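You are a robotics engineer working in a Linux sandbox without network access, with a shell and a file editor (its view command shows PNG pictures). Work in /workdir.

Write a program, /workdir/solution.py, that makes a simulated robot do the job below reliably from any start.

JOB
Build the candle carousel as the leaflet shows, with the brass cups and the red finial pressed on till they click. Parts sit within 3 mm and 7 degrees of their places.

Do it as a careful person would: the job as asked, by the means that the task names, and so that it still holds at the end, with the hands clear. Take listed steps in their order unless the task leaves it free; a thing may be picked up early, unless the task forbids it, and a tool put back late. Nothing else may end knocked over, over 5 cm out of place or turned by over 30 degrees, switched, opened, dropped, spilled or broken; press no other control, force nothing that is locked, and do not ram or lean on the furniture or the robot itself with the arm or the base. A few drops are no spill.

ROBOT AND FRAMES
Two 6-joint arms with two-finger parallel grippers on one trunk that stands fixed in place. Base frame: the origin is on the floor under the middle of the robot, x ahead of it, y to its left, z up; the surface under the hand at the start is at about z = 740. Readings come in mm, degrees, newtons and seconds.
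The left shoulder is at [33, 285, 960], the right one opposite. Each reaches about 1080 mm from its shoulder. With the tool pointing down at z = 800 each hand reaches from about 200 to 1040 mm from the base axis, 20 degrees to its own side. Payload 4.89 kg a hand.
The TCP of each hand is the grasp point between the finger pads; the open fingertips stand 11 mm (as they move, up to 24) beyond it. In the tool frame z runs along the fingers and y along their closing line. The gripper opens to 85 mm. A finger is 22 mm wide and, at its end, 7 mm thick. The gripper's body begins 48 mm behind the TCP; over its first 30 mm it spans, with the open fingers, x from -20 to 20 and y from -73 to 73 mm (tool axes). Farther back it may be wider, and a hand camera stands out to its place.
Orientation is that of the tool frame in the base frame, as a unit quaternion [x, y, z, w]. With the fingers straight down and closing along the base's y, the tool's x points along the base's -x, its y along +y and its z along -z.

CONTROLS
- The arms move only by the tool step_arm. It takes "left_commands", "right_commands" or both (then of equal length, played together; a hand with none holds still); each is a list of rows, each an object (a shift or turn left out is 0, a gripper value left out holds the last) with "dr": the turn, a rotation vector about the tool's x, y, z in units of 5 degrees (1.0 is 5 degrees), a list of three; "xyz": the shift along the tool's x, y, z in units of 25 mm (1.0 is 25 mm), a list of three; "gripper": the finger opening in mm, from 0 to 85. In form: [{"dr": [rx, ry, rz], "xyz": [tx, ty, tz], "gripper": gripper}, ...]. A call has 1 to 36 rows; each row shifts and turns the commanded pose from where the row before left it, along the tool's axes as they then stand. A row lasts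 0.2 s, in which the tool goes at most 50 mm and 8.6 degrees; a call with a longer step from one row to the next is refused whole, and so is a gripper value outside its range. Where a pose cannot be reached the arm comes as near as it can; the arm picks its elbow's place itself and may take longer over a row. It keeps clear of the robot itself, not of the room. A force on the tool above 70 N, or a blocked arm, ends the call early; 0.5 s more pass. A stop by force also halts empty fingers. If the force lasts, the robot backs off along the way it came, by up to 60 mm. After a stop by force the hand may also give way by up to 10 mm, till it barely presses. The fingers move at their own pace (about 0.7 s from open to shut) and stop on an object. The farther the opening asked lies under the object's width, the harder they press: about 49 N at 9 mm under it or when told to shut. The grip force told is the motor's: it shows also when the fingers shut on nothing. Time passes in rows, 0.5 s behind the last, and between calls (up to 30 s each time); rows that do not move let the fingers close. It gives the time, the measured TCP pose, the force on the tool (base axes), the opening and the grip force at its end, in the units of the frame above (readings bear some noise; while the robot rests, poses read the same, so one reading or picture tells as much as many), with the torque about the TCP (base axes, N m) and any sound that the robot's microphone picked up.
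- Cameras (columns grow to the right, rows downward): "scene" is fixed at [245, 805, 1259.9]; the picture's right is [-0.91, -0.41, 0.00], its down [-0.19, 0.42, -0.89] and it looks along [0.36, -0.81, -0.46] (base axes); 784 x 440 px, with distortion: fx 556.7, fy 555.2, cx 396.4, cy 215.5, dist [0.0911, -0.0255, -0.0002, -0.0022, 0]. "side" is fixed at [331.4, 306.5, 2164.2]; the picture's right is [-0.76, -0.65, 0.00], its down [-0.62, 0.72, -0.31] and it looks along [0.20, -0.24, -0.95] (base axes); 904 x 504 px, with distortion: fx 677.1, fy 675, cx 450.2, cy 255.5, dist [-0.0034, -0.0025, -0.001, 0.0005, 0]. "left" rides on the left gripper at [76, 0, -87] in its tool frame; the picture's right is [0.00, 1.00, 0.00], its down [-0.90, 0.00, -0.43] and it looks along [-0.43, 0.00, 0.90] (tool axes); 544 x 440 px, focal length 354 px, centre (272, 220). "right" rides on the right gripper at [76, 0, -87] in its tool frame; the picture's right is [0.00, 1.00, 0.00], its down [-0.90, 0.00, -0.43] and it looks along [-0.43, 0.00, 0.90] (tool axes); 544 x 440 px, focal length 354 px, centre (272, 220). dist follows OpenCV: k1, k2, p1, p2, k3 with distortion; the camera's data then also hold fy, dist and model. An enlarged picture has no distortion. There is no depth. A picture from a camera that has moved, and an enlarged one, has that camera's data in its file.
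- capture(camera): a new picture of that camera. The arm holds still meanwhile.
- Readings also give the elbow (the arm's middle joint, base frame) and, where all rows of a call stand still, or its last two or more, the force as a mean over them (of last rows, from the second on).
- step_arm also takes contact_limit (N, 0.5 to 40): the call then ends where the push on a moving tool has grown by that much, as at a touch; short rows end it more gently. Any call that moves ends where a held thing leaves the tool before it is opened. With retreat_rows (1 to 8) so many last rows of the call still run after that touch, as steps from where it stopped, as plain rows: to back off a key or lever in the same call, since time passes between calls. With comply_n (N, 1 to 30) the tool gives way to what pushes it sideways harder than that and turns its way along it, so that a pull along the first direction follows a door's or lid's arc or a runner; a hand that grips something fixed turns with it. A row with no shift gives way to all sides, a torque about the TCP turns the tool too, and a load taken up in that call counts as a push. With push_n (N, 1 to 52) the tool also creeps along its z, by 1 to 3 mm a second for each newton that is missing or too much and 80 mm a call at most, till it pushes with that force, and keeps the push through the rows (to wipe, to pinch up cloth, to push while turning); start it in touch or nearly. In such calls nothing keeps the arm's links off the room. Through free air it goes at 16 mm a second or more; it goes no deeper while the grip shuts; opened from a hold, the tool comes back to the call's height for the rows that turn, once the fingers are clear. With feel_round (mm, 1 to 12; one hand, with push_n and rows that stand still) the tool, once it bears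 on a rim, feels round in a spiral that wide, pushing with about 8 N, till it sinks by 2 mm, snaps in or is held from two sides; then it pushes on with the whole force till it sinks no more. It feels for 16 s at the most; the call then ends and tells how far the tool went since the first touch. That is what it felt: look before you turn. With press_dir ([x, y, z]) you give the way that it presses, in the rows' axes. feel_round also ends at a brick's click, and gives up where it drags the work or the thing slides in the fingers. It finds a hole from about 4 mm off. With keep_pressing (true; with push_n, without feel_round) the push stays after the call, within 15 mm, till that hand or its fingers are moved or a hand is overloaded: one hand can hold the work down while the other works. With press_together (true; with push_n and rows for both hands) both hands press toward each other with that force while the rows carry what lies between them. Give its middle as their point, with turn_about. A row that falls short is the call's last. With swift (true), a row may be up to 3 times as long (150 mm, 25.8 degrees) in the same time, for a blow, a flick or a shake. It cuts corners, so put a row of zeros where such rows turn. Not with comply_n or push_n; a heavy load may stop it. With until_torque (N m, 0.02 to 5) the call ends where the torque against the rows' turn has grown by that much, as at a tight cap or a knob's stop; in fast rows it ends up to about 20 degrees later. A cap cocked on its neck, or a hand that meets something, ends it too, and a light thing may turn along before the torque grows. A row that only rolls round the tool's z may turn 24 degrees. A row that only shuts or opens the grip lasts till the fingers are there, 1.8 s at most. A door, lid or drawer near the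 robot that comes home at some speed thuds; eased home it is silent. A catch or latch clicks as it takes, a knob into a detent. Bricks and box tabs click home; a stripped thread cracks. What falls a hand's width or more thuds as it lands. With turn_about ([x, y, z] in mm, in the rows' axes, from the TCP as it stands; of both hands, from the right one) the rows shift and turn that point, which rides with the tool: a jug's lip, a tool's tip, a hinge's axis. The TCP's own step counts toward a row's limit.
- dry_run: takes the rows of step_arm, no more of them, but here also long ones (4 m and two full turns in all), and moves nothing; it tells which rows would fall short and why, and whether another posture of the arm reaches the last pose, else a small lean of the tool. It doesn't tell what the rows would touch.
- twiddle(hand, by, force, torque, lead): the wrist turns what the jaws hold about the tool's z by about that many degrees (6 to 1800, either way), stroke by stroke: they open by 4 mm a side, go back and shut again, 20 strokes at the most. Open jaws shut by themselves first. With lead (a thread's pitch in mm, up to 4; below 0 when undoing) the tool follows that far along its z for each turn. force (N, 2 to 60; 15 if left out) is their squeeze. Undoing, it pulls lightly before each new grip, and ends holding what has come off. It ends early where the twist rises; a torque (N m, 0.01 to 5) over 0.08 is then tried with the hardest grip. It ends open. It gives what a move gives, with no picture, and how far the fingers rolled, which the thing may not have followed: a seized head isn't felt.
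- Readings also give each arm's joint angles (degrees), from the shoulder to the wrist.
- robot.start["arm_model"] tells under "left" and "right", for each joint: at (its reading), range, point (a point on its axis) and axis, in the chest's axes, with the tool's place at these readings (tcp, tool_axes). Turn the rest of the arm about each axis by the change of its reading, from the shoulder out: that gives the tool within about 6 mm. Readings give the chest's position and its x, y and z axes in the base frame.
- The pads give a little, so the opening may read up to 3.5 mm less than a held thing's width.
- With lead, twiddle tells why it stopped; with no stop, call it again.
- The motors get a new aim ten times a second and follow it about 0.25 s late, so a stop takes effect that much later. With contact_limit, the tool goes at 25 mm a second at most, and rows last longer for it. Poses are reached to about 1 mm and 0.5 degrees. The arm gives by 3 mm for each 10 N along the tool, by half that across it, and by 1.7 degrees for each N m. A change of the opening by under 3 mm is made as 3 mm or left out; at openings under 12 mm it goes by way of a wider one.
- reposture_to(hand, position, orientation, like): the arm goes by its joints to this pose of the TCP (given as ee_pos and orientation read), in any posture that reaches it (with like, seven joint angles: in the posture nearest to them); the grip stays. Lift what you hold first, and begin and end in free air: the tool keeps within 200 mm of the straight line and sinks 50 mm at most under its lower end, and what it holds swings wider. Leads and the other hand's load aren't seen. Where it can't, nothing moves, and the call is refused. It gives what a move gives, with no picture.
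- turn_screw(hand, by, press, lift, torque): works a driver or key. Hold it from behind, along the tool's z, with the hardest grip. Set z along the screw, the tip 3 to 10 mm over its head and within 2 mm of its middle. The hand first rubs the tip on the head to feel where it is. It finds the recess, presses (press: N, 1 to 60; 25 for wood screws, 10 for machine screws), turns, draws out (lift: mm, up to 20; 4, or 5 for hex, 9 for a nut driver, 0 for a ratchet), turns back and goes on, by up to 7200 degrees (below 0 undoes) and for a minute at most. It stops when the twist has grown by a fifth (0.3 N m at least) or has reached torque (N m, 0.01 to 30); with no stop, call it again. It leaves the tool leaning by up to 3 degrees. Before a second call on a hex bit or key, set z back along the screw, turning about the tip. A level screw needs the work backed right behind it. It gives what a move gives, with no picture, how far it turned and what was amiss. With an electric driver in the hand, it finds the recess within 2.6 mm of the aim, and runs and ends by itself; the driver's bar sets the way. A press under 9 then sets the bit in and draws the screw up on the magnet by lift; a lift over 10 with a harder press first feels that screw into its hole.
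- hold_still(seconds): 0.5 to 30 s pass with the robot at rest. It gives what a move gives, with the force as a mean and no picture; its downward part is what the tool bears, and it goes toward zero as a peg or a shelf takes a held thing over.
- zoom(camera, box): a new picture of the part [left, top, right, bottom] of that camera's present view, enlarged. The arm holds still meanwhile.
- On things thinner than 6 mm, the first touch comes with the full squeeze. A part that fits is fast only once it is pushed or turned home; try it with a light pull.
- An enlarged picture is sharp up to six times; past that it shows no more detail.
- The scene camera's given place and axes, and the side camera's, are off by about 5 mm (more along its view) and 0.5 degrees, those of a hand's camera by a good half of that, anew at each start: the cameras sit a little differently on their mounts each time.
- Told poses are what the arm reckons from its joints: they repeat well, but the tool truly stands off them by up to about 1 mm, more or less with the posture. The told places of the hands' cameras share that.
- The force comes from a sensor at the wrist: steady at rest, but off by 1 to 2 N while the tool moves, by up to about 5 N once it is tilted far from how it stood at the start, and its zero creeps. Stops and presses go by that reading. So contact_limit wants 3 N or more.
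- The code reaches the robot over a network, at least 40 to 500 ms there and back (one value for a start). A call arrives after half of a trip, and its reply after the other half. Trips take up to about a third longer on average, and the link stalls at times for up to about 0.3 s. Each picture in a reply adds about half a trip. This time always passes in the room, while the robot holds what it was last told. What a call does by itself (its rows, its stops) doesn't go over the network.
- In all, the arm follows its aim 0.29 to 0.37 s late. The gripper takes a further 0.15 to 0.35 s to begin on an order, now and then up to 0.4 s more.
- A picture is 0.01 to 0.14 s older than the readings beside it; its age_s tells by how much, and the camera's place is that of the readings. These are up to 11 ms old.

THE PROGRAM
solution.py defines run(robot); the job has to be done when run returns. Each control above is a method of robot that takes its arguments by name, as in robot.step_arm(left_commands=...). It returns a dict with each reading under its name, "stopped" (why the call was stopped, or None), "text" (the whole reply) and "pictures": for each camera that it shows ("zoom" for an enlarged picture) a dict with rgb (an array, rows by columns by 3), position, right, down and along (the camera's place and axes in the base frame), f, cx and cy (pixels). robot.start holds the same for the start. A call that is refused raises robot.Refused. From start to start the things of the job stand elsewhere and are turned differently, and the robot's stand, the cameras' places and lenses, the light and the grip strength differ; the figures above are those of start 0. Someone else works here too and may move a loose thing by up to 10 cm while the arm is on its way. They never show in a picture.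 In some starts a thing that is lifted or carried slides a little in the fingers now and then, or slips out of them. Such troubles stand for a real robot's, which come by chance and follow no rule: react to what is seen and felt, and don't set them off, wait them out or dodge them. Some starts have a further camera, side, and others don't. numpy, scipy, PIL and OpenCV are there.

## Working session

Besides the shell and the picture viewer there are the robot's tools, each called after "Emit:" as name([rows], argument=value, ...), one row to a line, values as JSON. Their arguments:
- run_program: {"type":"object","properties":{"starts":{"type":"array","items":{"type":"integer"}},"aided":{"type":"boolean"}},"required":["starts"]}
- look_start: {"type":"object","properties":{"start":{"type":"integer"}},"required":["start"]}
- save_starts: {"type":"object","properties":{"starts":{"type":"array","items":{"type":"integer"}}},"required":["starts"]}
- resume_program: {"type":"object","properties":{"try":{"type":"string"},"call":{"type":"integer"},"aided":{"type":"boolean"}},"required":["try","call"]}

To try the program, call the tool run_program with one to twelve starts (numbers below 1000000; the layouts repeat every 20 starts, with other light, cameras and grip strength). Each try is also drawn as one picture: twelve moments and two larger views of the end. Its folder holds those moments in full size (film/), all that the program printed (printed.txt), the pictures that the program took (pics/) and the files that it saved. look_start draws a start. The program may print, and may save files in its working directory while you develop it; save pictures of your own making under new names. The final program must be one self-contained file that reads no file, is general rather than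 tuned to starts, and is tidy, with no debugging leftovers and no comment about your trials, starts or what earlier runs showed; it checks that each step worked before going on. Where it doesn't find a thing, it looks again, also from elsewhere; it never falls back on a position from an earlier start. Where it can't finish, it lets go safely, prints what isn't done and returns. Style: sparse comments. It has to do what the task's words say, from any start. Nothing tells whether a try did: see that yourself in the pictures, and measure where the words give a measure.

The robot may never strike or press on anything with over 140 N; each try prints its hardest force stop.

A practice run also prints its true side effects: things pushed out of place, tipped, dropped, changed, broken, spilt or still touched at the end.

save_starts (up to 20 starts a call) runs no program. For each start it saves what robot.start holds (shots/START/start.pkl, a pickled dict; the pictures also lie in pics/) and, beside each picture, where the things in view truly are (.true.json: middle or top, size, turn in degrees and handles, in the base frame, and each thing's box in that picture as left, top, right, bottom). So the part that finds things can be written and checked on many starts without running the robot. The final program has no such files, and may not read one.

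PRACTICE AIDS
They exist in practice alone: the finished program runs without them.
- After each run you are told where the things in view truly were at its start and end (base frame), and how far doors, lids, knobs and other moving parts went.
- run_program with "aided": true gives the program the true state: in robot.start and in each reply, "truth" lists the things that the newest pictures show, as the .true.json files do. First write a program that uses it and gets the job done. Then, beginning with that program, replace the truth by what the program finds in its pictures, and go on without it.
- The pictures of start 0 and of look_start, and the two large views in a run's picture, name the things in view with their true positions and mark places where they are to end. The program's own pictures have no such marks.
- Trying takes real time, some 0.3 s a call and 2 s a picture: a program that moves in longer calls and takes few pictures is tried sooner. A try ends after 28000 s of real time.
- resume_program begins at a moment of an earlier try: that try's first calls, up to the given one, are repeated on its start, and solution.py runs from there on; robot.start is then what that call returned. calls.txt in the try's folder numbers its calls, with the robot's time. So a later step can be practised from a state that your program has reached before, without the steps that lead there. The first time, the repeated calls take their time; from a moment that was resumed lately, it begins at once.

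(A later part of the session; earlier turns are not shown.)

```bash
cd /workdir && cat src/a_head.py src/b_shapes.py src/c_parts.py src/d_vision.py
```

```text
"""Builds the candle carousel in the leaflet's order.

Parts are found by fitting the outlines of their shapes to the hand cameras'
pictures. Units are mm, N and degrees; poses are 4 x 4 matrices.
"""
from contextlib import suppress
from dataclasses import dataclass
from functools import cached_property, lru_cache
from itertools import product

import cv2
import numpy as np
from scipy.optimize import least_squares
from scipy.spatial import ConvexHull, KDTree
from scipy.spatial.transform import Rotation

UP = np.array([0.0, 0.0, 1.0])


def unit(v):
    return v / np.maximum(np.linalg.norm(v, axis=-1, keepdims=True), 1e-12)


def frame(rotation=np.eye(3), origin=(0, 0, 0)):
    pose = np.eye(4)
    pose[:3, :3], pose[:3, 3] = rotation, origin
    return pose


def shift(x=0.0, y=0.0, z=0.0):
    return frame(origin=(x, y, z))


def turn(x=0.0, y=0.0, z=0.0):
    return frame(Rotation.from_rotvec([x, y, z], degrees=True).as_matrix())


def inverse(pose):
    return frame(pose[:3, :3].T, -pose[:3, :3].T @ pose[:3, 3])


def carry(pose, points):
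    return np.asarray(points, float) @ pose[:3, :3].T + pose[:3, 3]


def moved(pose, by):
    return shift(*by) @ pose


def raised(pose, by):
    return moved(pose, UP * by)


def spun(pose, x=0.0, y=0.0, z=0.0):
    """The pose turned about its own origin, by a rotation vector in base axes."""
    return frame(turn(x, y, z)[:3, :3] @ pose[:3, :3], pose[:3, 3])


def heading(v):
    return float(np.degrees(np.arctan2(v[1], v[0])))


def wrap(angle, period=360.0):
    return (angle + period / 2) % period - period / 2


def angle_between(a, b):
    return float(np.degrees(np.arccos(np.clip(unit(a) @ unit(b), -1, 1))))


def apart(a, b):
    """Level distance between two poses."""
    return float(np.linalg.norm(a[:2, 3] - b[:2, 3]))


# ---------------------------------------------------------------- shapes

class Lathe:
    """A turned solid. Its (r, z) profile runs from the foot outward, up and back in."""

    def __init__(self, colour, profile, at=(0, 0, 0)):
        self.colour, self.at = colour, np.array(at, float)
        self.profile = np.array(profile, float)
        self.run = np.diff(self.profile, axis=0)
        self.normals = unit(self.run[:, ::-1] * [1, -1])
        r, z = self.profile.T
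        self.centre = self.at + UP * (z.min() + z.max()) / 2
        self.radius = np.hypot(r.max(), np.ptp(z) / 2)
        self.corners = self.at + np.concatenate([self.sweep(rz, np.arange(24) * np.pi / 12) for rz in self.profile])

    @staticmethod
    def sweep(rz, phi):
        rz = np.broadcast_to(rz, (len(phi), 2))
        return np.stack([rz[:, 0] * np.cos(phi), rz[:, 0] * np.sin(phi), rz[:, 1]], 1)

    def outline(self, eye, step):
        """Rows of point, tangent, outward normal and 1 on a silhouette or 0 on a crease."""
        eye = eye - self.at
        rows = [np.zeros((0, 10))]
        for corner, before, after in zip(self.profile[1:], self.normals, self.normals[1:]):
            if corner[0] < 0.5:
                continue
            count = max(8, int(2 * np.pi * corner[0] / step))
            phi = (np.arange(count) + 0.5) * 2 * np.pi / count
            points = self.sweep(corner, phi)
            faces = [np.sum(self.sweep(n, phi) * (eye - points), 1) > 0 for n in (before, after)]
            rim = faces[0] != faces[1]
            keep = rim | (faces[0] & (before @ after < 0.87))
            rows.append(np.c_[points, self.sweep([1, 0], phi + np.pi / 2),
                              self.sweep(unit(before + after), phi), rim][keep])
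        reach, bearing = np.hypot(eye[0], eye[1]), np.arctan2(eye[1], eye[0])
        for start, run, (nr, nz) in zip(self.profile, self.run, self.normals):
            lean = nr * start[0] - nz * (eye[2] - start[1])
            if nr <= 0 or abs(lean) >= nr * reach:
                continue
            count = max(1, round(np.linalg.norm(run) / step))
            rz = start + run * (np.arange(count)[:, None] + 0.5) / count
            for side in (-1, 1):
                phi = np.full(count, bearing + side * np.arccos(lean / (nr * reach)))
                rows.append(np.c_[self.sweep(rz, phi), self.sweep(unit(run), phi),
                                  self.sweep([nr, nz], phi), np.ones(count)])
        rows = np.concatenate(rows)
        rows[:, :3] += self.at
        return rows

    def surface(self, step):
        """Rows of point and outward normal."""
        rows = []
        for start, run, normal in zip(self.profile, self.run, self.normals):
            count = max(1, round(np.linalg.norm(run) / step))
            for rz in start + run * (np.arange(count)[:, None] + 0.5) / count:
                phi = np.linspace(0, 2 * np.pi, max(4, int(2 * np.pi * rz[0] / step)), False)
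                rows.append(np.c_[self.sweep(rz, phi) + self.at, self.sweep(normal, phi)])
        return np.concatenate(rows)

    def hides(self, points, eye):
        p, d = (points - self.at)[:, None], (eye - points)[:, None]
        (r0, z0), (dr, dz) = self.profile[:-1].T, self.run.T
        dz = np.where(dz == 0, 1e-3, dz)
        k, m = r0 * dz + dr * (p[..., 2] - z0), dr * d[..., 2]
        a = dz ** 2 * np.sum(d[..., :2] ** 2, -1) - m ** 2
        b = dz ** 2 * np.sum((p * d)[..., :2], -1) - k * m
        c = dz ** 2 * np.sum(p[..., :2] ** 2, -1) - k ** 2
        hit = np.zeros(a.shape, bool)
        with np.errstate(invalid="ignore", divide="ignore"):
            root = np.sqrt(b * b - a * c)
            for t in ((-b - root) / a, (-b + root) / a):
                along = (p[..., 2] + t * d[..., 2] - z0) / dz
                hit |= (t > 0) & (t < 1) & (along >= 0) & (along <= 1)
        return hit.any(1)


class Hull:
    """A convex solid given by its corners."""

    def __init__(self, colour, corners):
        self.colour, self.corners = colour, np.array(corners, float)
        hull = ConvexHull(self.corners)
        self.planes, self.triangles = hull.equations, self.corners[hull.simplices]
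        self.centre = self.corners.mean(0)
        self.radius = np.linalg.norm(self.corners - self.centre, axis=1).max()
        self.edges = [(*np.delete(self.triangles[i], k, 0), self.planes[i, :3], self.planes[j, :3])
                      for i in range(len(self.planes)) for k, j in enumerate(hull.neighbors[i])
                      if i < j and self.planes[i, :3] @ self.planes[j, :3] < 0.999]

    def outline(self, eye, step):
        rows = [np.zeros((0, 10))]
        for a, b, before, after in self.edges:
            count = round(np.linalg.norm(b - a) / step)
            faces = before @ (eye - a) > 0, after @ (eye - a) > 0
            if count and any(faces):
                points = a + (b - a) * (np.arange(count)[:, None] + 0.5) / count
                rest = np.r_[unit(b - a), unit(before + after), faces[0] != faces[1]]
                rows.append(np.c_[points, np.tile(rest, (count, 1))])
        return np.concatenate(rows)

    def surface(self, step):
        rows = [np.zeros((0, 6))]
        for (a, b, c), plane in zip(self.triangles, self.planes):
            index = np.arange(round(np.linalg.norm(np.cross(b - a, c - a)) / 2 / step ** 2)) + 1
            u, v = np.sqrt(index * 0.7549 % 1)[:, None], (index * 0.5698 % 1)[:, None]
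            rows.append(np.c_[a + u * (b - a + v * (c - b)), np.tile(plane[:3], (len(index), 1))])
        return np.concatenate(rows)

    def hides(self, points, eye):
        height = points @ self.planes[:, :3].T + self.planes[:, 3]
        rate = (eye - points) @ self.planes[:, :3].T
        t = -height / np.where(rate == 0, 1e-12, rate)
        return np.where(rate < 0, t, 0).max(1) < np.where(rate < 0, 1, t).min(1)


def box(colour, xs, ys, zs):
    return Hull(colour, [(x, y, z) for x in xs for y in ys for z in zs])


def hidden(points, eye, bodies):
    """Which points the eye can't see for the bodies, each a (solids, pose)."""
    covered = np.zeros(len(points), bool)
    for solids, pose in bodies:
        back = inverse(pose)
        local, source = carry(back, points), carry(back, eye)
        rays = unit(local - source)
        for solid in solids:
            near = np.linalg.norm(np.cross(rays, solid.centre - source), axis=1) < solid.radius
            near &= ~covered
            if near.any():
                covered[near] = solid.hides(local[near], source)
    return covered


# ---------------------------------------------------------------- the kit and the hand

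def peg(radius, height, at):
    return Lathe("pine", [(0, 0), (radius, 0), (radius, height - 1), (radius - 1, height), (0, height)], at)


def thirds(radius, z):
    return [turn(z=120 * k) @ shift(radius, 0, z) for k in range(3)]


def blade(angle):
    corners = [(x, side * y, z) for x, y in ((14, 3), (74, 16.2), (85, 9))
               for side in (-1, 1) for z in (-1, 1)]
    return Hull("pine", carry(turn(z=angle) @ shift(z=9) @ turn(x=24), corners))


@dataclass(eq=False)
class Kind:
    """width, tips: the width to grip and the fingertips' height over the foot.
    period: the turn after which it looks the same, 0 if it is round.
    lies: the tilts at which it rests on its side.
    waist: width and tips for a grip on it as it lies.
    host, seats, lead: what takes it, where, and how far it slides on.
    """
    name: str
    solids: list
    period: float = 0
    width: float = 0
    tips: float = 0
    lies: tuple = ()
    waist: tuple = ()
    host: "Kind" = None
    seats: list = ()
    lead: float = 0
    clicks: bool = False

    @cached_property
    def cloud(self):
        return np.concatenate([solid.surface(3.0)[:, :3] for solid in self.solids])

    @cached_property
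    def height(self):
        return self.cloud[:, 2].max()

    @cached_property
    def radius(self):
        return np.hypot(*self.cloud[:, :2].T).max()

    def resting(self, tilt, yaw=0.0, level=0.0):
        """Its pose when it rests at that tilt, with its middle over the origin."""
        pose = turn(z=yaw) @ turn(y=tilt) @ shift(z=-self.height / 2)
        return raised(pose, level - carry(pose, self.cloud)[:, 2].min())


BASE_TOP, SOCKET = 21.0, 6.0
BASE = Kind("base", [
    Lathe("pine", [(0, 0), (103.5, 0), (103.5, 4), (105, 6.5), (105, 16), (103.8, 18.5), (101.3, 20.3),
                   (97.5, 21), (0, 21)]),
    Lathe("steel", [(0, 21), (3, 21), (3, 57.3), (1.5, 58.8), (0, 58.8)]),
    *(peg(4, 10, seat[:3, 3]) for seat in thirds(82, BASE_TOP))], period=120)
BEARING = Kind("bearing", [
    Lathe("steel", [(3.3, 1.1), (4.35, 0), (10.4, 0), (11, 0.6), (11, 11.4), (10.4, 12), (4.35, 12),
                    (3.3, 10.9), (3.3, 1.1)])],
    width=22, tips=3, lies=(90,), waist=(22, 11), host=BASE, seats=[shift(z=BASE_TOP)], lead=38)
TURNTABLE = Kind("turntable", [
    Lathe("white", [(0, 0), (51, 0), (52, 1), (52, 7), (51, 8), (11, 8), (11, 30), (0, 30)]),
    peg(5, 14, (0, 0, 30)), *(peg(3, 8, seat[:3, 3]) for seat in thirds(36, 8))],
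    period=120, width=22, tips=13, host=BASE, seats=[shift(z=33) @ turn(z=60)], lead=26)
TREE = Kind("tree", [
    Lathe("green", [(0, 11), (13.4, 11), (13.4, 21), (9.3, 25), (10.75, 26), (10.75, 34), (7.4, 38),
                    (7.2, 43.5), (1, 55), (0, 55)]),
    Lathe("pine", [(0, 0), (11.3, 0), (12, 0.7), (12, 4), (7, 6.5), (7, 11), (0, 11)])],
    width=27, tips=9, lies=(90, 101), waist=(27, 13), host=TURNTABLE, seats=thirds(36, 8), lead=8)
CUP = Kind("brass cup", [
    Lathe("brass", [(0, 0), (16, 0), (17, 1), (17, 3), (10.5, 5), (10.5, 30), (8.35, 30), (7.3, 28.9),
                    (7.3, 15), (0, 15)])],
    width=21, tips=8, lies=(103,), waist=(21, 16), host=BASE, seats=thirds(82, BASE_TOP), lead=10, clicks=True)
CANDLE = Kind("candle", [
    Lathe("red", [(0, 0), (6, 0), (7, 1), (7, 64), (2.5, 70), (0, 70)]),
    Lathe("white", [(0, 70), (0.6, 70), (0.6, 75.7), (0, 75.7)])],
    width=14, tips=40, lies=(90,), waist=(14, 28), host=CUP, seats=[shift(z=15)], lead=15)
COLUMN = Kind("column", [
    Lathe("pine", [(0, 0), (13.2, 0), (14, 0.8), (14, 20), (7.5, 26), (7.5, 59.3), (9.5, 64), (7.5, 68.5),
                   (7.5, 98), (12, 103), (12, 110), (4, 110), (4, 154), (3, 155), (0, 155)])],
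    width=8, tips=116, lies=(91,), waist=(15, 42), host=TURNTABLE, seats=[shift(z=30)], lead=14)
FAN = Kind("fan wheel", [
    Lathe("red", [(4.25, 1), (5.3, 0), (12, 0), (13, 1), (13, 33), (12, 34), (5.3, 34), (4.25, 33), (4.25, 1)]),
    *(blade(45 * k) for k in range(8))],
    period=45, width=26, tips=18, host=COLUMN, seats=[shift(z=110)], lead=45)
FINIAL = Kind("finial", [
    Lathe("red", [(0, 12), (4, 12), (4, 1), (5, 0), (10, 0), (10, 12), (10.5, 16), (8.5, 22), (3.2, 27.7),
                  (0.8, 35), (0, 35)])],
    width=21, tips=3, lies=(88, 108), waist=(21, 12.5), host=COLUMN, seats=[shift(z=145)], lead=10, clicks=True)

STEPS = [BEARING, TURNTABLE, TREE, CUP, CANDLE, COLUMN, FAN, FINIAL]

BLOCK = Kind("candle block", [box("pine", (-72, 72), (-24, 24), (0, 22))], period=180)
LEAFLET = Kind("leaflet", [Hull("white", [(x, y, z) for x, z in ((0, 0), (193, 0), (153, 265))
                                          for y in (-210, 210)])], period=360)
DOME = Kind("glass dome", [
    Lathe("brass", [(0, 166), (13.5, 166), (13.5, 171), (9.6, 175), (9.6, 189), (0, 189)]),
    Lathe("glass", [(0, 0), (66, 0), (66, 115), (58, 140), (38, 160), (0, 166)])])
CLOCK = Kind("clock", [
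    Hull("brass", [(x, 29 * np.cos(a), 50 + 29 * np.sin(a)) for x in (-13, 13) for a in np.arange(16) * np.pi / 8]),
    box("pine", (-24, 24), (-40, 40), (0, 21))], period=180)

CAMERA_ON_TOOL = frame(np.array([[0, 1, 0], [-0.90298, 0, -0.42969], [-0.42969, 0, 0.90298]]).T,
                       (76.3, 0, -87.5))
WRIST = [Lathe("black", [(0, -295), (44, -295), (44, -90), (30, -70), (0, -70)]),
         box("black", (-60, -40), (-25, 25), (-150, -90)),
         Hull("black", np.r_[carry(CAMERA_ON_TOOL, [(x, y, z) for x in (-23, 23) for y in (-17, 17)
                                                    for z in (-30, 1)]), [(40, -12, -135), (40, 12, -135)]])]


def finger_reach(gap):
    """How far the fingertips stand beyond the TCP."""
    return 23.5 - 12.8 * (gap / 85) ** 2.5


@lru_cache
def finger_solids(gap):
    tip, half = finger_reach(gap), gap / 2
    solids = []
    for side in (-1, 1):
        pad = [(x, half + y, tip + z) for x in (-11, 11) for y, z in ((0, 0), (8, 0), (21, -38), (0, -38))]
        links = [(x, half + y, tip - 38) for x in (-14, 14) for y in (0, 26)]
        links += [(x, y, z) for x in (-20, 20) for y, z in ((half, -48), (60 + gap / 6, -48),
                                                            (60 + gap / 6, -95), (min(half, 10), -95))]
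        solids += [Hull("black", np.multiply(corners, [1, side, 1])) for corners in (pad, links)]
    return solids


@lru_cache
def hand_cloud(gap):
    fingers = [solid.surface(5.0) for solid in finger_solids(gap)]
    return np.concatenate(fingers + [solid.surface(12.0) for solid in WRIST])[:, :3]


# ---------------------------------------------------------------- vision

FOCAL, WIDTH, HEIGHT = 354.0, 544, 440
EDGE_CONTRAST = 0.03
GREY = (-0.5, -0.7), (-0.05, -0.09), (0.05, 0.08)
COLOURS = {  # lowest tints, highest tints, softness
    "red": ((0.4, -0.5), (3, 1), (0.3, 0.2)),
    "green": ((-3, -0.2), (-0.4, 1), (0.3, 0.2)),
    "brass": ((-0.12, 0.38), (0.4, 3), (0.1, 0.2)),
    "pine": ((-0.04, 0.065), (0.22, 0.48), (0.04, 0.07)),
    "white": GREY, "steel": GREY}


def camera_pose(picture):
    u, _, vt = np.linalg.svd(np.stack([picture[k] for k in ("right", "down", "along")], 1))
    return frame(u @ vt, picture["position"])


class View:
    """One picture of a hand's camera, with the table's top at z = 0."""

    def __init__(self, picture, arm, gap):
        self.picture, self.arm, self.gap, self.rgb = picture, arm, gap, picture["rgb"]
        self.f, self.middle = picture["f"], np.array([picture["cx"], picture["cy"]]) - 0.5
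        self.holding = [(arm.load.kind.solids, arm.held)] if arm.load else []
        self.calibrate(arm.mount, arm.level)

    def calibrate(self, mount, level):
        """mount is the camera's true pose in its told one, level the table's told height."""
        told = shift(z=-level) @ camera_pose(self.picture)
        self.tool, self.pose = told @ inverse(CAMERA_ON_TOOL), told @ mount
        self.gripper = (finger_solids(round(self.gap)), self.tool)
        self.load = [(solids, self.tool @ held) for solids, held in self.holding]
        return self

    @property
    def eye(self):
        return self.pose[:3, 3]

    @property
    def projection(self):
        lens = np.array([[self.f, 0, self.middle[0]], [0, self.f, self.middle[1]], [0, 0, 1]])
        return lens @ inverse(self.pose)[:3]

    def pixels(self, points):
        q = carry(inverse(self.pose), points)
        return self.f * q[..., :2] / np.maximum(q[..., 2:], 1.0) + self.middle

    def on_level(self, uv, z):
        """The points at height z that these pixels show."""
        rays = np.c_[(uv - self.middle) / self.f, np.ones(len(uv))] @ self.pose[:3, :3].T
        return self.eye + rays * (z - self.eye[2]) / rays[:, 2:]

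    def inside(self, uv, margin=3):
        return np.all((uv > margin) & (uv < np.array(self.rgb.shape[1::-1]) - 1 - margin), -1)

    def scale(self, point):
        """Pixels to the millimetre at that point."""
        return self.f / max(carry(inverse(self.pose), point)[2], 1.0)

    def sample(self, image, uv):
        uv = np.asarray(uv, np.float32)
        return cv2.remap(image, uv[..., 0], uv[..., 1], cv2.INTER_LINEAR,
                         borderMode=cv2.BORDER_REPLICATE)

    @cached_property
    def opponent(self):
        """Brightness and two stressed colour differences."""
        mix = np.array([[1 / 3, 1 / 3, 1 / 3], [1.3, -1.3, 0], [0.6, 0.6, -1.2]], np.float32)
        return cv2.GaussianBlur(self.rgb.astype(np.float32) @ mix.T, (0, 0), 0.9)

    @cached_property
    def tints(self):
        """Red over green and green over blue, measured against the table's own."""
        logs = np.log(cv2.GaussianBlur(self.rgb.astype(np.float32), (0, 0), 0.8) + 12)
        tints = logs[..., :2] - logs[..., 1:]
        uv = self.pixels(np.mgrid[350:800:10, -350:450:10, 0:1].reshape(3, -1).T)
        u, v = uv[self.inside(uv)].astype(int).T
        return tints - np.median(tints[v, u][self.unmasked([self.gripper])[v, u] > 0], 0)

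    def coloured(self, colour):
        """How well each pixel matches a colour, 0 to 1."""
        low, high, soft = np.array(COLOURS[colour], np.float32)
        return np.clip(np.minimum(self.tints - low, high - self.tints) / soft + 0.5, 0, 1).prod(2)

    def unmasked(self, bodies):
        """1 where a pixel shows none of the bodies."""
        mask = np.ones(self.rgb.shape[:2], np.float32)
        for solids, pose in bodies:
            for solid in solids:
                corners = cv2.convexHull(self.pixels(carry(pose, solid.corners)).round().astype(np.int32))
                cv2.fillConvexPoly(mask, corners, 0)
        return cv2.erode(mask, np.ones((5, 5)))

    @lru_cache(maxsize=32)
    def edge_maps(self, shrink):
        """Edge strength, 0 to 1, for eight directions of the normal."""
        image = cv2.resize(self.opponent, None, fx=1 / shrink, fy=1 / shrink,
                           interpolation=cv2.INTER_AREA)
        level = cv2.GaussianBlur(image[..., 0], (0, 0), 2)[..., None] + 25
        gx, gy = (cv2.Scharr(image, -1, *order) / (32 * level) for order in ((1, 0), (0, 1)))
        across = [np.linalg.norm(gx * np.cos(a) + gy * np.sin(a), axis=2).astype(np.float32)
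                  for a in np.arange(8) * np.pi / 8]
        maps = [np.maximum(across[k] - across[k - 4], 0) ** 2 for k in range(8)]
        return [cv2.GaussianBlur(m / (m + (1.3 * EDGE_CONTRAST) ** 2), (0, 0), 0.7) for m in maps]

    def trace(self, solids, pose, others=(), spacing=5.0):
        """The visible edges of a body: their rows, pixels, normals and rim flags."""
        eye = carry(inverse(pose), self.eye)
        step = spacing / self.scale(carry(pose, solids[0].centre))
        rows = np.concatenate([solid.outline(eye, step) for solid in solids])
        rows = rows[self.inside(self.pixels(carry(pose, rows[:, :3])))]
        lifted = carry(pose, rows[:, :3] + 0.1 * rows[:, 6:9])
        rows = rows[~hidden(lifted, self.eye, [(solids, pose), self.gripper, *others])]
        uv = self.pixels(carry(pose, rows[:, :3]))
        along = unit(self.pixels(carry(pose, rows[:, :3] + 0.01 * rows[:, 3:6])) - uv)
        return rows, uv, along[:, ::-1] * [1, -1], rows[:, 9] > 0

    def nearest_edges(self, uv, normals, reach):
        """For each pixel, the offset along its normal of the best edge, and its strength."""
        steps = np.arange(-int(2 * reach) - 3, int(2 * reach) + 4) / 2
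        line = uv[:, None] + normals[:, None] * steps[:, None]
        side = (normals[:, ::-1] * [1.5, -1.5])[:, None]
        colours = sum(self.sample(self.opponent, line + k * side) for k in (-1, 0, 1)) / 3
        slope = np.linalg.norm(colours[:, 2:] - colours[:, :-2], axis=2)
        slope /= colours[..., 0].mean(1, keepdims=True) + 25
        before, here, after, steps = slope[:, :-2], slope[:, 1:-1], slope[:, 2:], steps[2:-2]
        strength = here ** 2 / (here ** 2 + EDGE_CONTRAST ** 2) * ((here >= before) & (here > after))
        best = np.arange(len(uv)), np.argmax(strength * np.exp(-(steps / reach) ** 2), 1)
        bend = np.minimum(before - 2 * here + after, -1e-9)[best]
        return steps[best[1]] + np.clip((before - after)[best] / bend, -1, 1) / 4, strength[best]

    def best_shift(self, uv, normals, rim, reach):
        """The shift in pixels that lays an outline best on the picture's edges."""
        shrink = 2 if reach > 12 else 1
        scores = shift_scores(self.edge_maps(shrink), (uv + 0.5) / shrink - 0.5, normals, rim,
                              int(np.ceil(reach / shrink)))
        peak = np.unravel_index(scores.argmax(), scores.shape)
        return (np.array(peak[::-1]) - len(scores) // 2) * shrink


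def shift_scores(maps, uv, normals, rim, reach):
    scores = np.zeros((2 * reach + 1, 2 * reach + 1), np.float32)
    bins = np.round(np.arctan2(normals[:, 1], normals[:, 0]) * 8 / np.pi).astype(int) % 8
    weights = np.where(rim, 1.0, 0.6)
    height, width = maps[0].shape
    for (u, v), k, weight in zip(np.round(uv).astype(int) - reach, bins, weights):
        left, top = max(u, 0), max(v, 0)
        right, bottom = min(u + 2 * reach + 1, width), min(v + 2 * reach + 1, height)
        if left < right and top < bottom:
            scores[top - v:bottom - v, left - u:right - u] += weight * maps[k][top:bottom, left:right]
    return scores / max(weights.sum(), 1)


@dataclass
class Fit:
    x: np.ndarray
    spread: np.ndarray
    support: float
    count: int


def fit_edges(scene, x, prior, reaches=(6, 4, 2.5, 2)):
    """Refines parameters x; scene(x) lists (view, solids, pose, other bodies).

    Outlines may swell a little all round, so that blur isn't taken for nearness.
    """
    x, weight = np.array(x, float), 1 / np.r_[prior, 0.08] ** 2
    for reach in reaches:
        items = scene(x)
        rows, uv, normals, rim = zip(*(view.trace(*body) for view, *body in items))
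        if sum(map(len, rows)) < 12:
            return Fit(x, np.array(prior, float), 0.0, 0)
        found = [item[0].nearest_edges(a, b, reach) for item, a, b in zip(items, uv, normals) if len(a)]
        offsets, strength = (np.concatenate(column) for column in zip(*found))
        uv, normals, rim = (np.concatenate(column) for column in (uv, normals, rim))
        slopes = []
        for *nudge, swell in np.eye(len(x) + 1) * 0.02:
            nudged = [view.pixels(carry(pose, r[:, :3] + swell * r[:, 9:] * r[:, 6:9]))
                      for (view, _, pose, _), r in zip(scene(x + nudge), rows)]
            slopes.append(np.sum((np.concatenate(nudged) - uv) * normals, 1) / 0.02)
        slopes, change = np.array(slopes), np.zeros(len(x) + 1)
        kind = np.where(rim, 1.0, 0.6)
        for _ in range(8):
            miss = offsets - change @ slopes
            trust = 0.25 * kind * strength / (1 + (miss / (0.35 * reach)) ** 2) ** 2
            normal = (slopes * trust) @ slopes.T + np.diag(weight)
            change = np.linalg.solve(normal, (slopes * trust) @ offsets - weight * np.r_[x, 0])
        x = x + change[:-1]
    support = np.sum(kind * strength * (np.abs(miss) < 1.5)) / kind.sum()
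    return Fit(x, np.sqrt(np.diag(np.linalg.inv(normal)))[:-1], float(support), len(miss))


def fit_body(views, solids, posed, prior, search, others=()):
    """Fits posed(x) to the views, first trying shifts of up to search mm in the first."""
    x, view = np.zeros(len(prior)), views[0]
    rows, uv, normals, rim = view.trace(solids, posed(x), others)
    if search and len(rows) >= 12:
        points = rows[:, :3]
        reach = min(search * view.scale(carry(posed(x), points.mean(0))), 160)
        wanted = view.best_shift(uv, normals, rim, reach)
        slopes = np.array([(view.pixels(carry(posed(nudge), points)) - uv).ravel() / 0.02
                           for nudge in np.eye(len(x)) * 0.02])
        x = np.linalg.solve(slopes @ slopes.T / len(points) + np.diag(4 / np.square(prior)),
                            slopes @ np.tile(wanted, len(points)) / len(points))
    return fit_edges(lambda x: [(v, solids, posed(x), others) for v in views], x, prior)
```

```bash
cd /workdir && cat src/e_measure.py src/f_arm.py src/g_bench.py
```

```text
# ---------------------------------------------------------------- measuring

def nudged(pose, x):
    """The pose shifted by x[:3] and turned about its origin by x[3:], in base axes."""
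    return spun(moved(pose, x[:3]), *x[3:6])


def outline_score(view, solids, pose, others, reach=1):
    _, uv, normals, rim = view.trace(solids, pose, others, spacing=2.0)
    return float(shift_scores(view.edge_maps(1), uv, normals, rim, reach).max()) * len(uv) / (len(uv) + 10)


def best_turn(views, kind, pose, others=()):
    """The pose turned about its own axis so that pegs or blades match the pictures."""
    marks = kind.solids[-3:] if kind.period == 120 else kind.solids[1:]
    poses = [pose @ turn(z=a) for a in np.arange(-kind.period / 2, kind.period / 2, 200 / kind.radius)]
    return max(poses, key=lambda p: sum(outline_score(view, marks, p, others) for view in views))


def measure(views, kind, pose, others=(), search=0.0, height=0.7, tilt=0.1, spin=None):
    """Refines a part's pose; height, tilt and spin say how unsure these are."""
    if spin is None:
        spin = 3.0 if kind.period else 0.01
    prior = [5, 5, height, tilt, tilt, spin]
    fit = fit_body(views, kind.solids, lambda x: nudged(pose, x), prior, search, others)
    return nudged(pose, fit.x), fit


def measure_lying(views, kind, pose, others, search):
    """As measure, for a part on its side that may point either way and rest at any of its tilts."""
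    middle, level = carry(pose, UP * kind.height / 2) * [1, 1, 0], carry(pose, kind.cloud)[:, 2].min()
    reach, best = int(search * views[0].scale(middle)) + 1, (pose, 0.0)
    for tilt, ahead in product(kind.lies, heading(pose[:3, 2]) + np.array([0, 180])):
        poses = [moved(kind.resting(tilt, ahead + yaw, level), middle) for yaw in range(-30, 31, 10)]
        start = max(poses, key=lambda p: sum(outline_score(view, kind.solids, p, others, reach) for view in views))
        fitted, fit = measure(views, kind, start, others, search, height=2, tilt=3, spin=12)
        best = max(best, (fitted, fit.support), key=lambda option: option[1])
    return best


def grain(view, points):
    """The wood's grain at a grid of points, evened out for light."""
    image = np.log(view.sample(view.opponent, view.pixels(points))[..., 0] + 10)
    return cv2.GaussianBlur(image, (0, 0), 1) - cv2.GaussianBlur(image, (0, 0), 6)


def patch_offset(patch, area):
    """Where a patch lies in a larger area, from its middle; None if that is unclear."""
    scores = cv2.matchTemplate(area, patch, cv2.TM_CCOEFF_NORMED)
    row, column = np.unravel_index(scores[1:-1, 1:-1].argmax(), np.subtract(scores.shape, 2))
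    s = scores[row:row + 3, column:column + 3]
    twist = (s[2, 2] + s[0, 0] - s[0, 2] - s[2, 0]) / 4
    bend = -np.array([[s[1] @ [1, -2, 1], twist], [twist, s[:, 1] @ [1, -2, 1]]])
    if s[1, 1] < 0.7 or np.linalg.eigvalsh(bend)[0] < 0.001:
        return None
    slope = np.array([s[1, 2] - s[1, 0], s[2, 1] - s[0, 1]]) / 2
    return np.array([column, row]) + 1 - len(scores) // 2 + np.linalg.solve(bend, slope)


def camera_mount(views, base):
    """How the camera sits on the hand, such that all views agree on the base's grain; or None."""
    steps = np.arange(-200, 201) / 2
    grid = carry(base, np.stack([*np.meshgrid(steps, steps), np.full((401, 401), BASE_TOP)], -1))
    spots = [(i, j) for i in range(75, 326, 25) for j in range(75, 326, 25)
             if 60 < np.hypot(i - 200, j - 200) < 132]

    def mounted(x):
        return [view.calibrate(frame(turn(*x[3:])[:3, :3], x[:3]), view.arm.level) for view in views]

    def misses(x):
        places = np.array([view.on_level(uv, BASE_TOP) for view, uv in zip(mounted(x), pixels)])
        return (places - places.mean(0))[..., :2].ravel()

    x = np.zeros(6)
    for reach in (44, 24):
        images, matches = [grain(view, grid) for view in mounted(x)], []
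        for i, j in spots:
            offsets = [patch_offset(images[0][i - 20:i + 21, j - 20:j + 21],
                                    image[i - reach:i + reach + 1, j - reach:j + reach + 1]) for image in images]
            if all(offset is not None for offset in offsets):
                matches.append([view.pixels(grid[i, j] + base[:3, :2] @ offset / 2)
                                for view, offset in zip(views, offsets)])
        if len(matches) < 8:
            return None
        pixels = np.swapaxes(matches, 0, 1)
        x = least_squares(misses, x, loss="soft_l1", f_scale=0.2).x
    return frame(turn(*x[3:])[:3, :3], x[:3]) if np.median(np.abs(misses(x))) < 0.3 else None
# ---------------------------------------------------------------- arms

DOWN = frame(np.diag([-1.0, 1.0, -1.0]))
TABLE = 740.0
NEAREST_WRIST, FARTHEST = 200.0, 980.0
STILL = {"xyz": [0, 0, 0]}


class Trouble(Exception):
    """A step went wrong in a way that a fresh look and another try may mend."""


def pointing(position, yaw):
    return shift(*position) @ turn(z=yaw) @ DOWN


def rotation_vector(matrix):
    return Rotation.from_matrix(matrix[:3, :3]).as_rotvec(degrees=True)


def lean_of(axis):
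    """The rotation vector that tips the vertical onto the axis."""
    return unit(np.cross(UP, axis)) * angle_between(UP, axis)


def lean_and_yaw(tool):
    lean = lean_of(-tool[:3, 2])
    return lean, heading(-(turn(*-lean) @ tool)[:3, 0])


class Chain:
    """The arm's kinematics, without its dummy joint."""

    USED = [0, 1, 3, 4, 5, 6]

    def __init__(self, model, chest):
        self.home, self.limits, points, axes = (np.array(model[key], float)[self.USED]
                                                for key in ("at", "range", "point", "axis"))
        self.points, self.axes = carry(chest, points), unit(axes @ chest[:3, :3].T)
        u, _, vt = np.linalg.svd(np.array(model["tool_axes"]).T)
        self.tool = chest @ frame(u @ vt, model["tcp"])

    def forward(self, q):
        turns = Rotation.from_rotvec(self.axes * (q - self.home)[:, None], degrees=True).as_matrix()
        pose, points, axes = np.eye(4), [], []
        for point, axis, rotation in zip(self.points, self.axes, turns):
            points.append(carry(pose, point))
            axes.append(pose[:3, :3] @ axis)
            pose = pose @ frame(rotation, point - rotation @ point)
        return pose @ self.tool, np.array(points), np.array(axes)

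    def solve(self, goal, q):
        """Joint angles near q that reach the goal with room to spare, or None."""
        for _ in range(25):
            pose, points, axes = self.forward(q)
            error = np.r_[(goal - pose)[:3, 3] / 300, np.radians(rotation_vector(goal @ inverse(pose)))]
            if np.abs(error).max() < 2e-3:
                spare = np.minimum(q - self.limits[:, 0], self.limits[:, 1] - q)
                bent = q[2] > 16 and abs(np.sin(np.radians(q[4]))) > 0.3
                return q if spare.min() > 4 and bent else None
            jacobian = np.c_[np.cross(axes, pose[:3, 3] - points) / 300, axes]
            step = jacobian @ np.linalg.solve(jacobian.T @ jacobian + 1e-4 * np.eye(6), error)
            q = q + np.degrees(step * min(1, 0.5 / np.abs(step).max()))
        return None


class Arm:
    """Poses are kept in the frame of the camera's told pose, which the pictures share."""

    def __init__(self, robot, side):
        start = robot.start
        self.robot, self.side, self.reply = robot, side, start
        chest = frame(np.array(start["chest axes"]).T, start["chest position"])
        self.chain = Chain(start["arm_model"][side], shift(z=-TABLE) @ chest)
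        self.mount, self.level, self.bias = np.eye(4), TABLE, -TABLE * UP
        self.aim = self.tool
        self.home = self.tool, np.array(self.reading("joint angles"))[Chain.USED]
        self.load, self.held, self.width = None, None, 0.0
        self.looks, self.snapped = 0, False

    def reading(self, name):
        return self.reply[f"{self.side}_{name}"]

    @property
    def tool(self):
        return frame(Rotation.from_quat(self.reading("orientation")).as_matrix(),
                     self.reading("ee_pos") + self.bias)

    @property
    def gap(self):
        return float(np.clip(self.reading("finger_gap"), 0, 85))

    @property
    def force(self):
        return np.array(self.reply.get(f"{self.side}_mean force", self.reading("force")))

    def outward(self, tool):
        """The yaw at which the wrist is in the middle of its turn."""
        offset = tool[:2, 3] - self.chain.points[0, :2]
        aside = np.degrees(np.arcsin(min(1, 135 / np.linalg.norm(offset))))
        return heading(offset) + aside * np.sign(self.chain.points[0, 1])

    def twist(self, tool):
        return abs(wrap(lean_and_yaw(tool)[1] - self.outward(tool)))

    def between(self, start, goal, fractions):
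        """Poses on the straight way, turning the way round that the wrist can."""
        ends = []
        for tool in (start, goal):
            lean, yaw = lean_and_yaw(tool)
            ends.append(np.r_[tool[:3, 3], lean, self.outward(tool) + wrap(yaw - self.outward(tool))])
        a, b = ends
        return [spun(pointing(v[:3], v[6]), *v[3:6]) for v in a + np.outer(fractions, b - a)]

    def leg(self, start, goal, pace=40.0, eased=True):
        poses = [start] + self.between(start, goal, np.arange(1, 5) / 4)
        swing = sum(np.linalg.norm(rotation_vector(a.T @ b)) for a, b in zip(poses, poses[1:]))
        length = max(np.linalg.norm((goal - start)[:3, 3]) / pace, swing / 7.5)
        count = max(1, int(np.ceil(length * (1.5 if eased else 1))))
        s = np.arange(1, count + 1) / count
        return self.between(start, goal, s * s * (3 - 2 * s) if eased else s)

    def links(self, tool):
        """Points along the forearm and the wrist at this pose, or None if it is out of reach."""
        start, q = self.home
        for pose in self.between(start, tool, (0.35, 0.7, 1)):
            q = self.chain.solve(pose, q)
            if q is None:
                return None
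        joints = self.chain.forward(q)[1][2:]
        if joints[1:, 0].min() < NEAREST_WRIST:
            return None
        return np.concatenate([np.linspace(a, b, count) for a, b, count in zip(joints, joints[1:], (14, 5, 4))])

    def within_reach(self, tool):
        """The pose, drawn toward the shoulder if it is too far out."""
        inward = unit((self.chain.points[0] - tool[:3, 3]) * [1, 1, 0])
        poses = (moved(tool, inward * way) for way in range(0, 160, 10))
        return next((pose for pose in poses if self.links(pose) is not None), tool)

    def send(self, rows, **options):
        self.reply = self.robot.step_arm(**{f"{self.side}_commands": rows}, **options)
        self.snapped |= "snap" in self.reply.get("heard", "")
        return self.reply["stopped"]

    def rows(self, poses):
        steps = [inverse(a) @ b for a, b in zip([self.aim] + poses, poses)]
        return [{"xyz": (step[:3, 3] / 25).tolist(), "dr": (rotation_vector(step) / 5).tolist()}
                for step in steps]

    def follow(self, poses, gap=None, **options):
        """Runs through the poses; gives why it was stopped, or None."""
        for first in range(0, len(poses), 36):
            rows = self.rows(poses[first:first + 36])
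            if gap is not None:
                rows[0]["gripper"] = float(gap)
            stopped = self.send(rows, **options)
            self.aim = self.tool if stopped else poses[first:first + 36][-1]
            if stopped:
                return stopped
        return None

    def move(self, *waypoints, gap=None, pace=40.0, rest=2):
        poses = []
        for start, goal in zip((self.aim, *waypoints), waypoints):
            if np.abs(goal - start).max() > 1e-3:
                poses += self.leg(start, goal, pace) + [goal]
        stopped = self.follow(poses + [waypoints[-1]] * max(rest, not poses), gap)
        miss = np.linalg.norm((self.tool - self.aim)[:3, 3])
        if stopped or miss > 6:
            self.aim = self.tool
            raise Trouble(f"the {self.side} arm did not get there ({stopped or f'{miss:.0f} mm off'})")
        if rest:
            self.aim, = self.between(self.aim, self.tool, [0.3])

    def sink(self, depth, limit, pace):
        """Goes straight down, pace mm a row; tells whether it was stopped on the way."""
        start = self.aim
        stopped = self.follow(self.leg(start, raised(start, -depth), pace, eased=False), contact_limit=limit)
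        if stopped:
            self.aim = raised(start, (self.aim - start)[2, 3])
        return bool(stopped)

    def press(self, force):
        """Pushes down in steps, yielding sideways, till the force or a snap comes; then eases off."""
        for _ in range(14):
            push = self.force
            if self.snapped or push[2] > force:
                break
            goal = moved(self.aim, [*(0.1 * push[:2]), -min(4, 0.4 * (force - push[2]) + 0.5)])
            if self.follow([goal] * 4):
                break
        self.follow(self.leg(self.aim, raised(self.aim, (self.tool - self.aim)[2, 3]), 6))

    def grip(self, gap):
        self.send([{**STILL, "gripper": float(np.clip(gap, 0, 85))}, STILL, STILL])

    def look(self, centre=None, size=None):
        """A picture; enlarged, if given a point and the size in mm to show round it."""
        if centre is None:
            picture = self.robot.capture(camera=self.side)["pictures"][self.side]
        else:
            x, y, depth = carry(inverse(self.tool @ CAMERA_ON_TOOL @ self.mount), centre)
            full = np.array([WIDTH, HEIGHT])
            half = full / 2 * np.clip(size * FOCAL / depth / HEIGHT, 1 / 6, 1)
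            middle = np.clip(full / 2 + np.array([x, y]) * FOCAL / depth, half, full - half)
            frame_box = np.r_[middle - half, middle + half].tolist()
            picture = self.robot.zoom(camera=self.side, box=frame_box)["pictures"]["zoom"]
        view = View(picture, self, self.gap)
        self.looks += 1
        self.rebase((view.tool - self.tool)[:3, 3] / self.looks)
        return view

    def rebase(self, change):
        self.bias, self.aim = self.bias + change, moved(self.aim, change)
# ---------------------------------------------------------------- the bench

ROOMY = 25.0


@dataclass(eq=False)
class Thing:
    """local is its pose on its host, or on the table if it has none."""
    kind: Kind
    local: np.ndarray
    host: "Thing" = None
    seat: int = None

    def rides_on(self, other):
        return self.host is other or bool(self.host) and self.host.rides_on(other)

    @property
    def pose(self):
        return self.host.pose @ self.local if self.host else self.local

    @pose.setter
    def pose(self, pose):
        self.local = inverse(self.host.pose) @ pose if self.host else pose

    @property
    def upright(self):
        return self.pose[2, 2] > 0.8

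    @property
    def width(self):
        return self.kind.width if self.upright or not self.kind.lies else self.kind.waist[0]

    @property
    def middle(self):
        return carry(self.pose, UP * self.kind.height / 2)

    @property
    def cloud(self):
        return carry(self.pose, self.kind.cloud)


class Space:
    """Tells how much room an arm has among the given things."""

    def __init__(self, arm, things):
        self.arm = arm
        self.tree = KDTree(np.concatenate([[(0, 0, -1000)]] + [thing.cloud for thing in things]),
                           balanced_tree=False)

    def distance(self, points, limit):
        return min(self.tree.query(points, distance_upper_bound=limit)[0].min(), limit)

    def room(self, tools, gap, loaded=False):
        """The least clearance over the poses, up to ROOMY; negative if one can't be taken."""
        hand, least = hand_cloud(round(gap)), ROOMY
        if loaded and self.arm.load:
            hand = np.r_[hand, carry(self.arm.held, self.arm.load.kind.cloud[::3])]
        for tool in tools:
            links, points = self.arm.links(tool), carry(tool, hand)
            if links is None or points[:, 2].min() < 1 or points[hand[:, 2] < -30, 2].min() < 8:
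                return -1.0
            least = min(least, self.distance(points, ROOMY), self.distance(links, ROOMY + 55) - 55,
                        links[:, 2].min() - 55)
            if least < 2:
                break
        return least

    def route(self, goal, gap):
        """Waypoints to the goal, crossing at the lowest height that has room."""
        arm, best = self.arm, (0.0, None)
        enough = min(ROOMY, *(self.room([end], gap, True) for end in (arm.aim, goal))) - 2
        lowest = max(arm.aim[2, 3], goal[2, 3])
        for height in np.arange(lowest, max(480, lowest + 1), 25):
            tops = [arm.within_reach(moved(end, UP * (height - end[2, 3]))) for end in (arm.aim, goal)]
            rising, crossing, sinking = (arm.leg(a, b, 20, eased=False)
                                         for a, b in zip([arm.aim, *tops], [*tops, goal]))
            across = self.room(crossing, gap, True)
            if across > best[0] and self.room(rising + sinking, gap, True) >= min(enough, 8):
                best = across, [*tops, goal]
            if best[0] >= ROOMY:
                break
        if best[1] is None:
            raise Trouble(f"the {arm.side} arm has no clear way")
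        return best[1]
```

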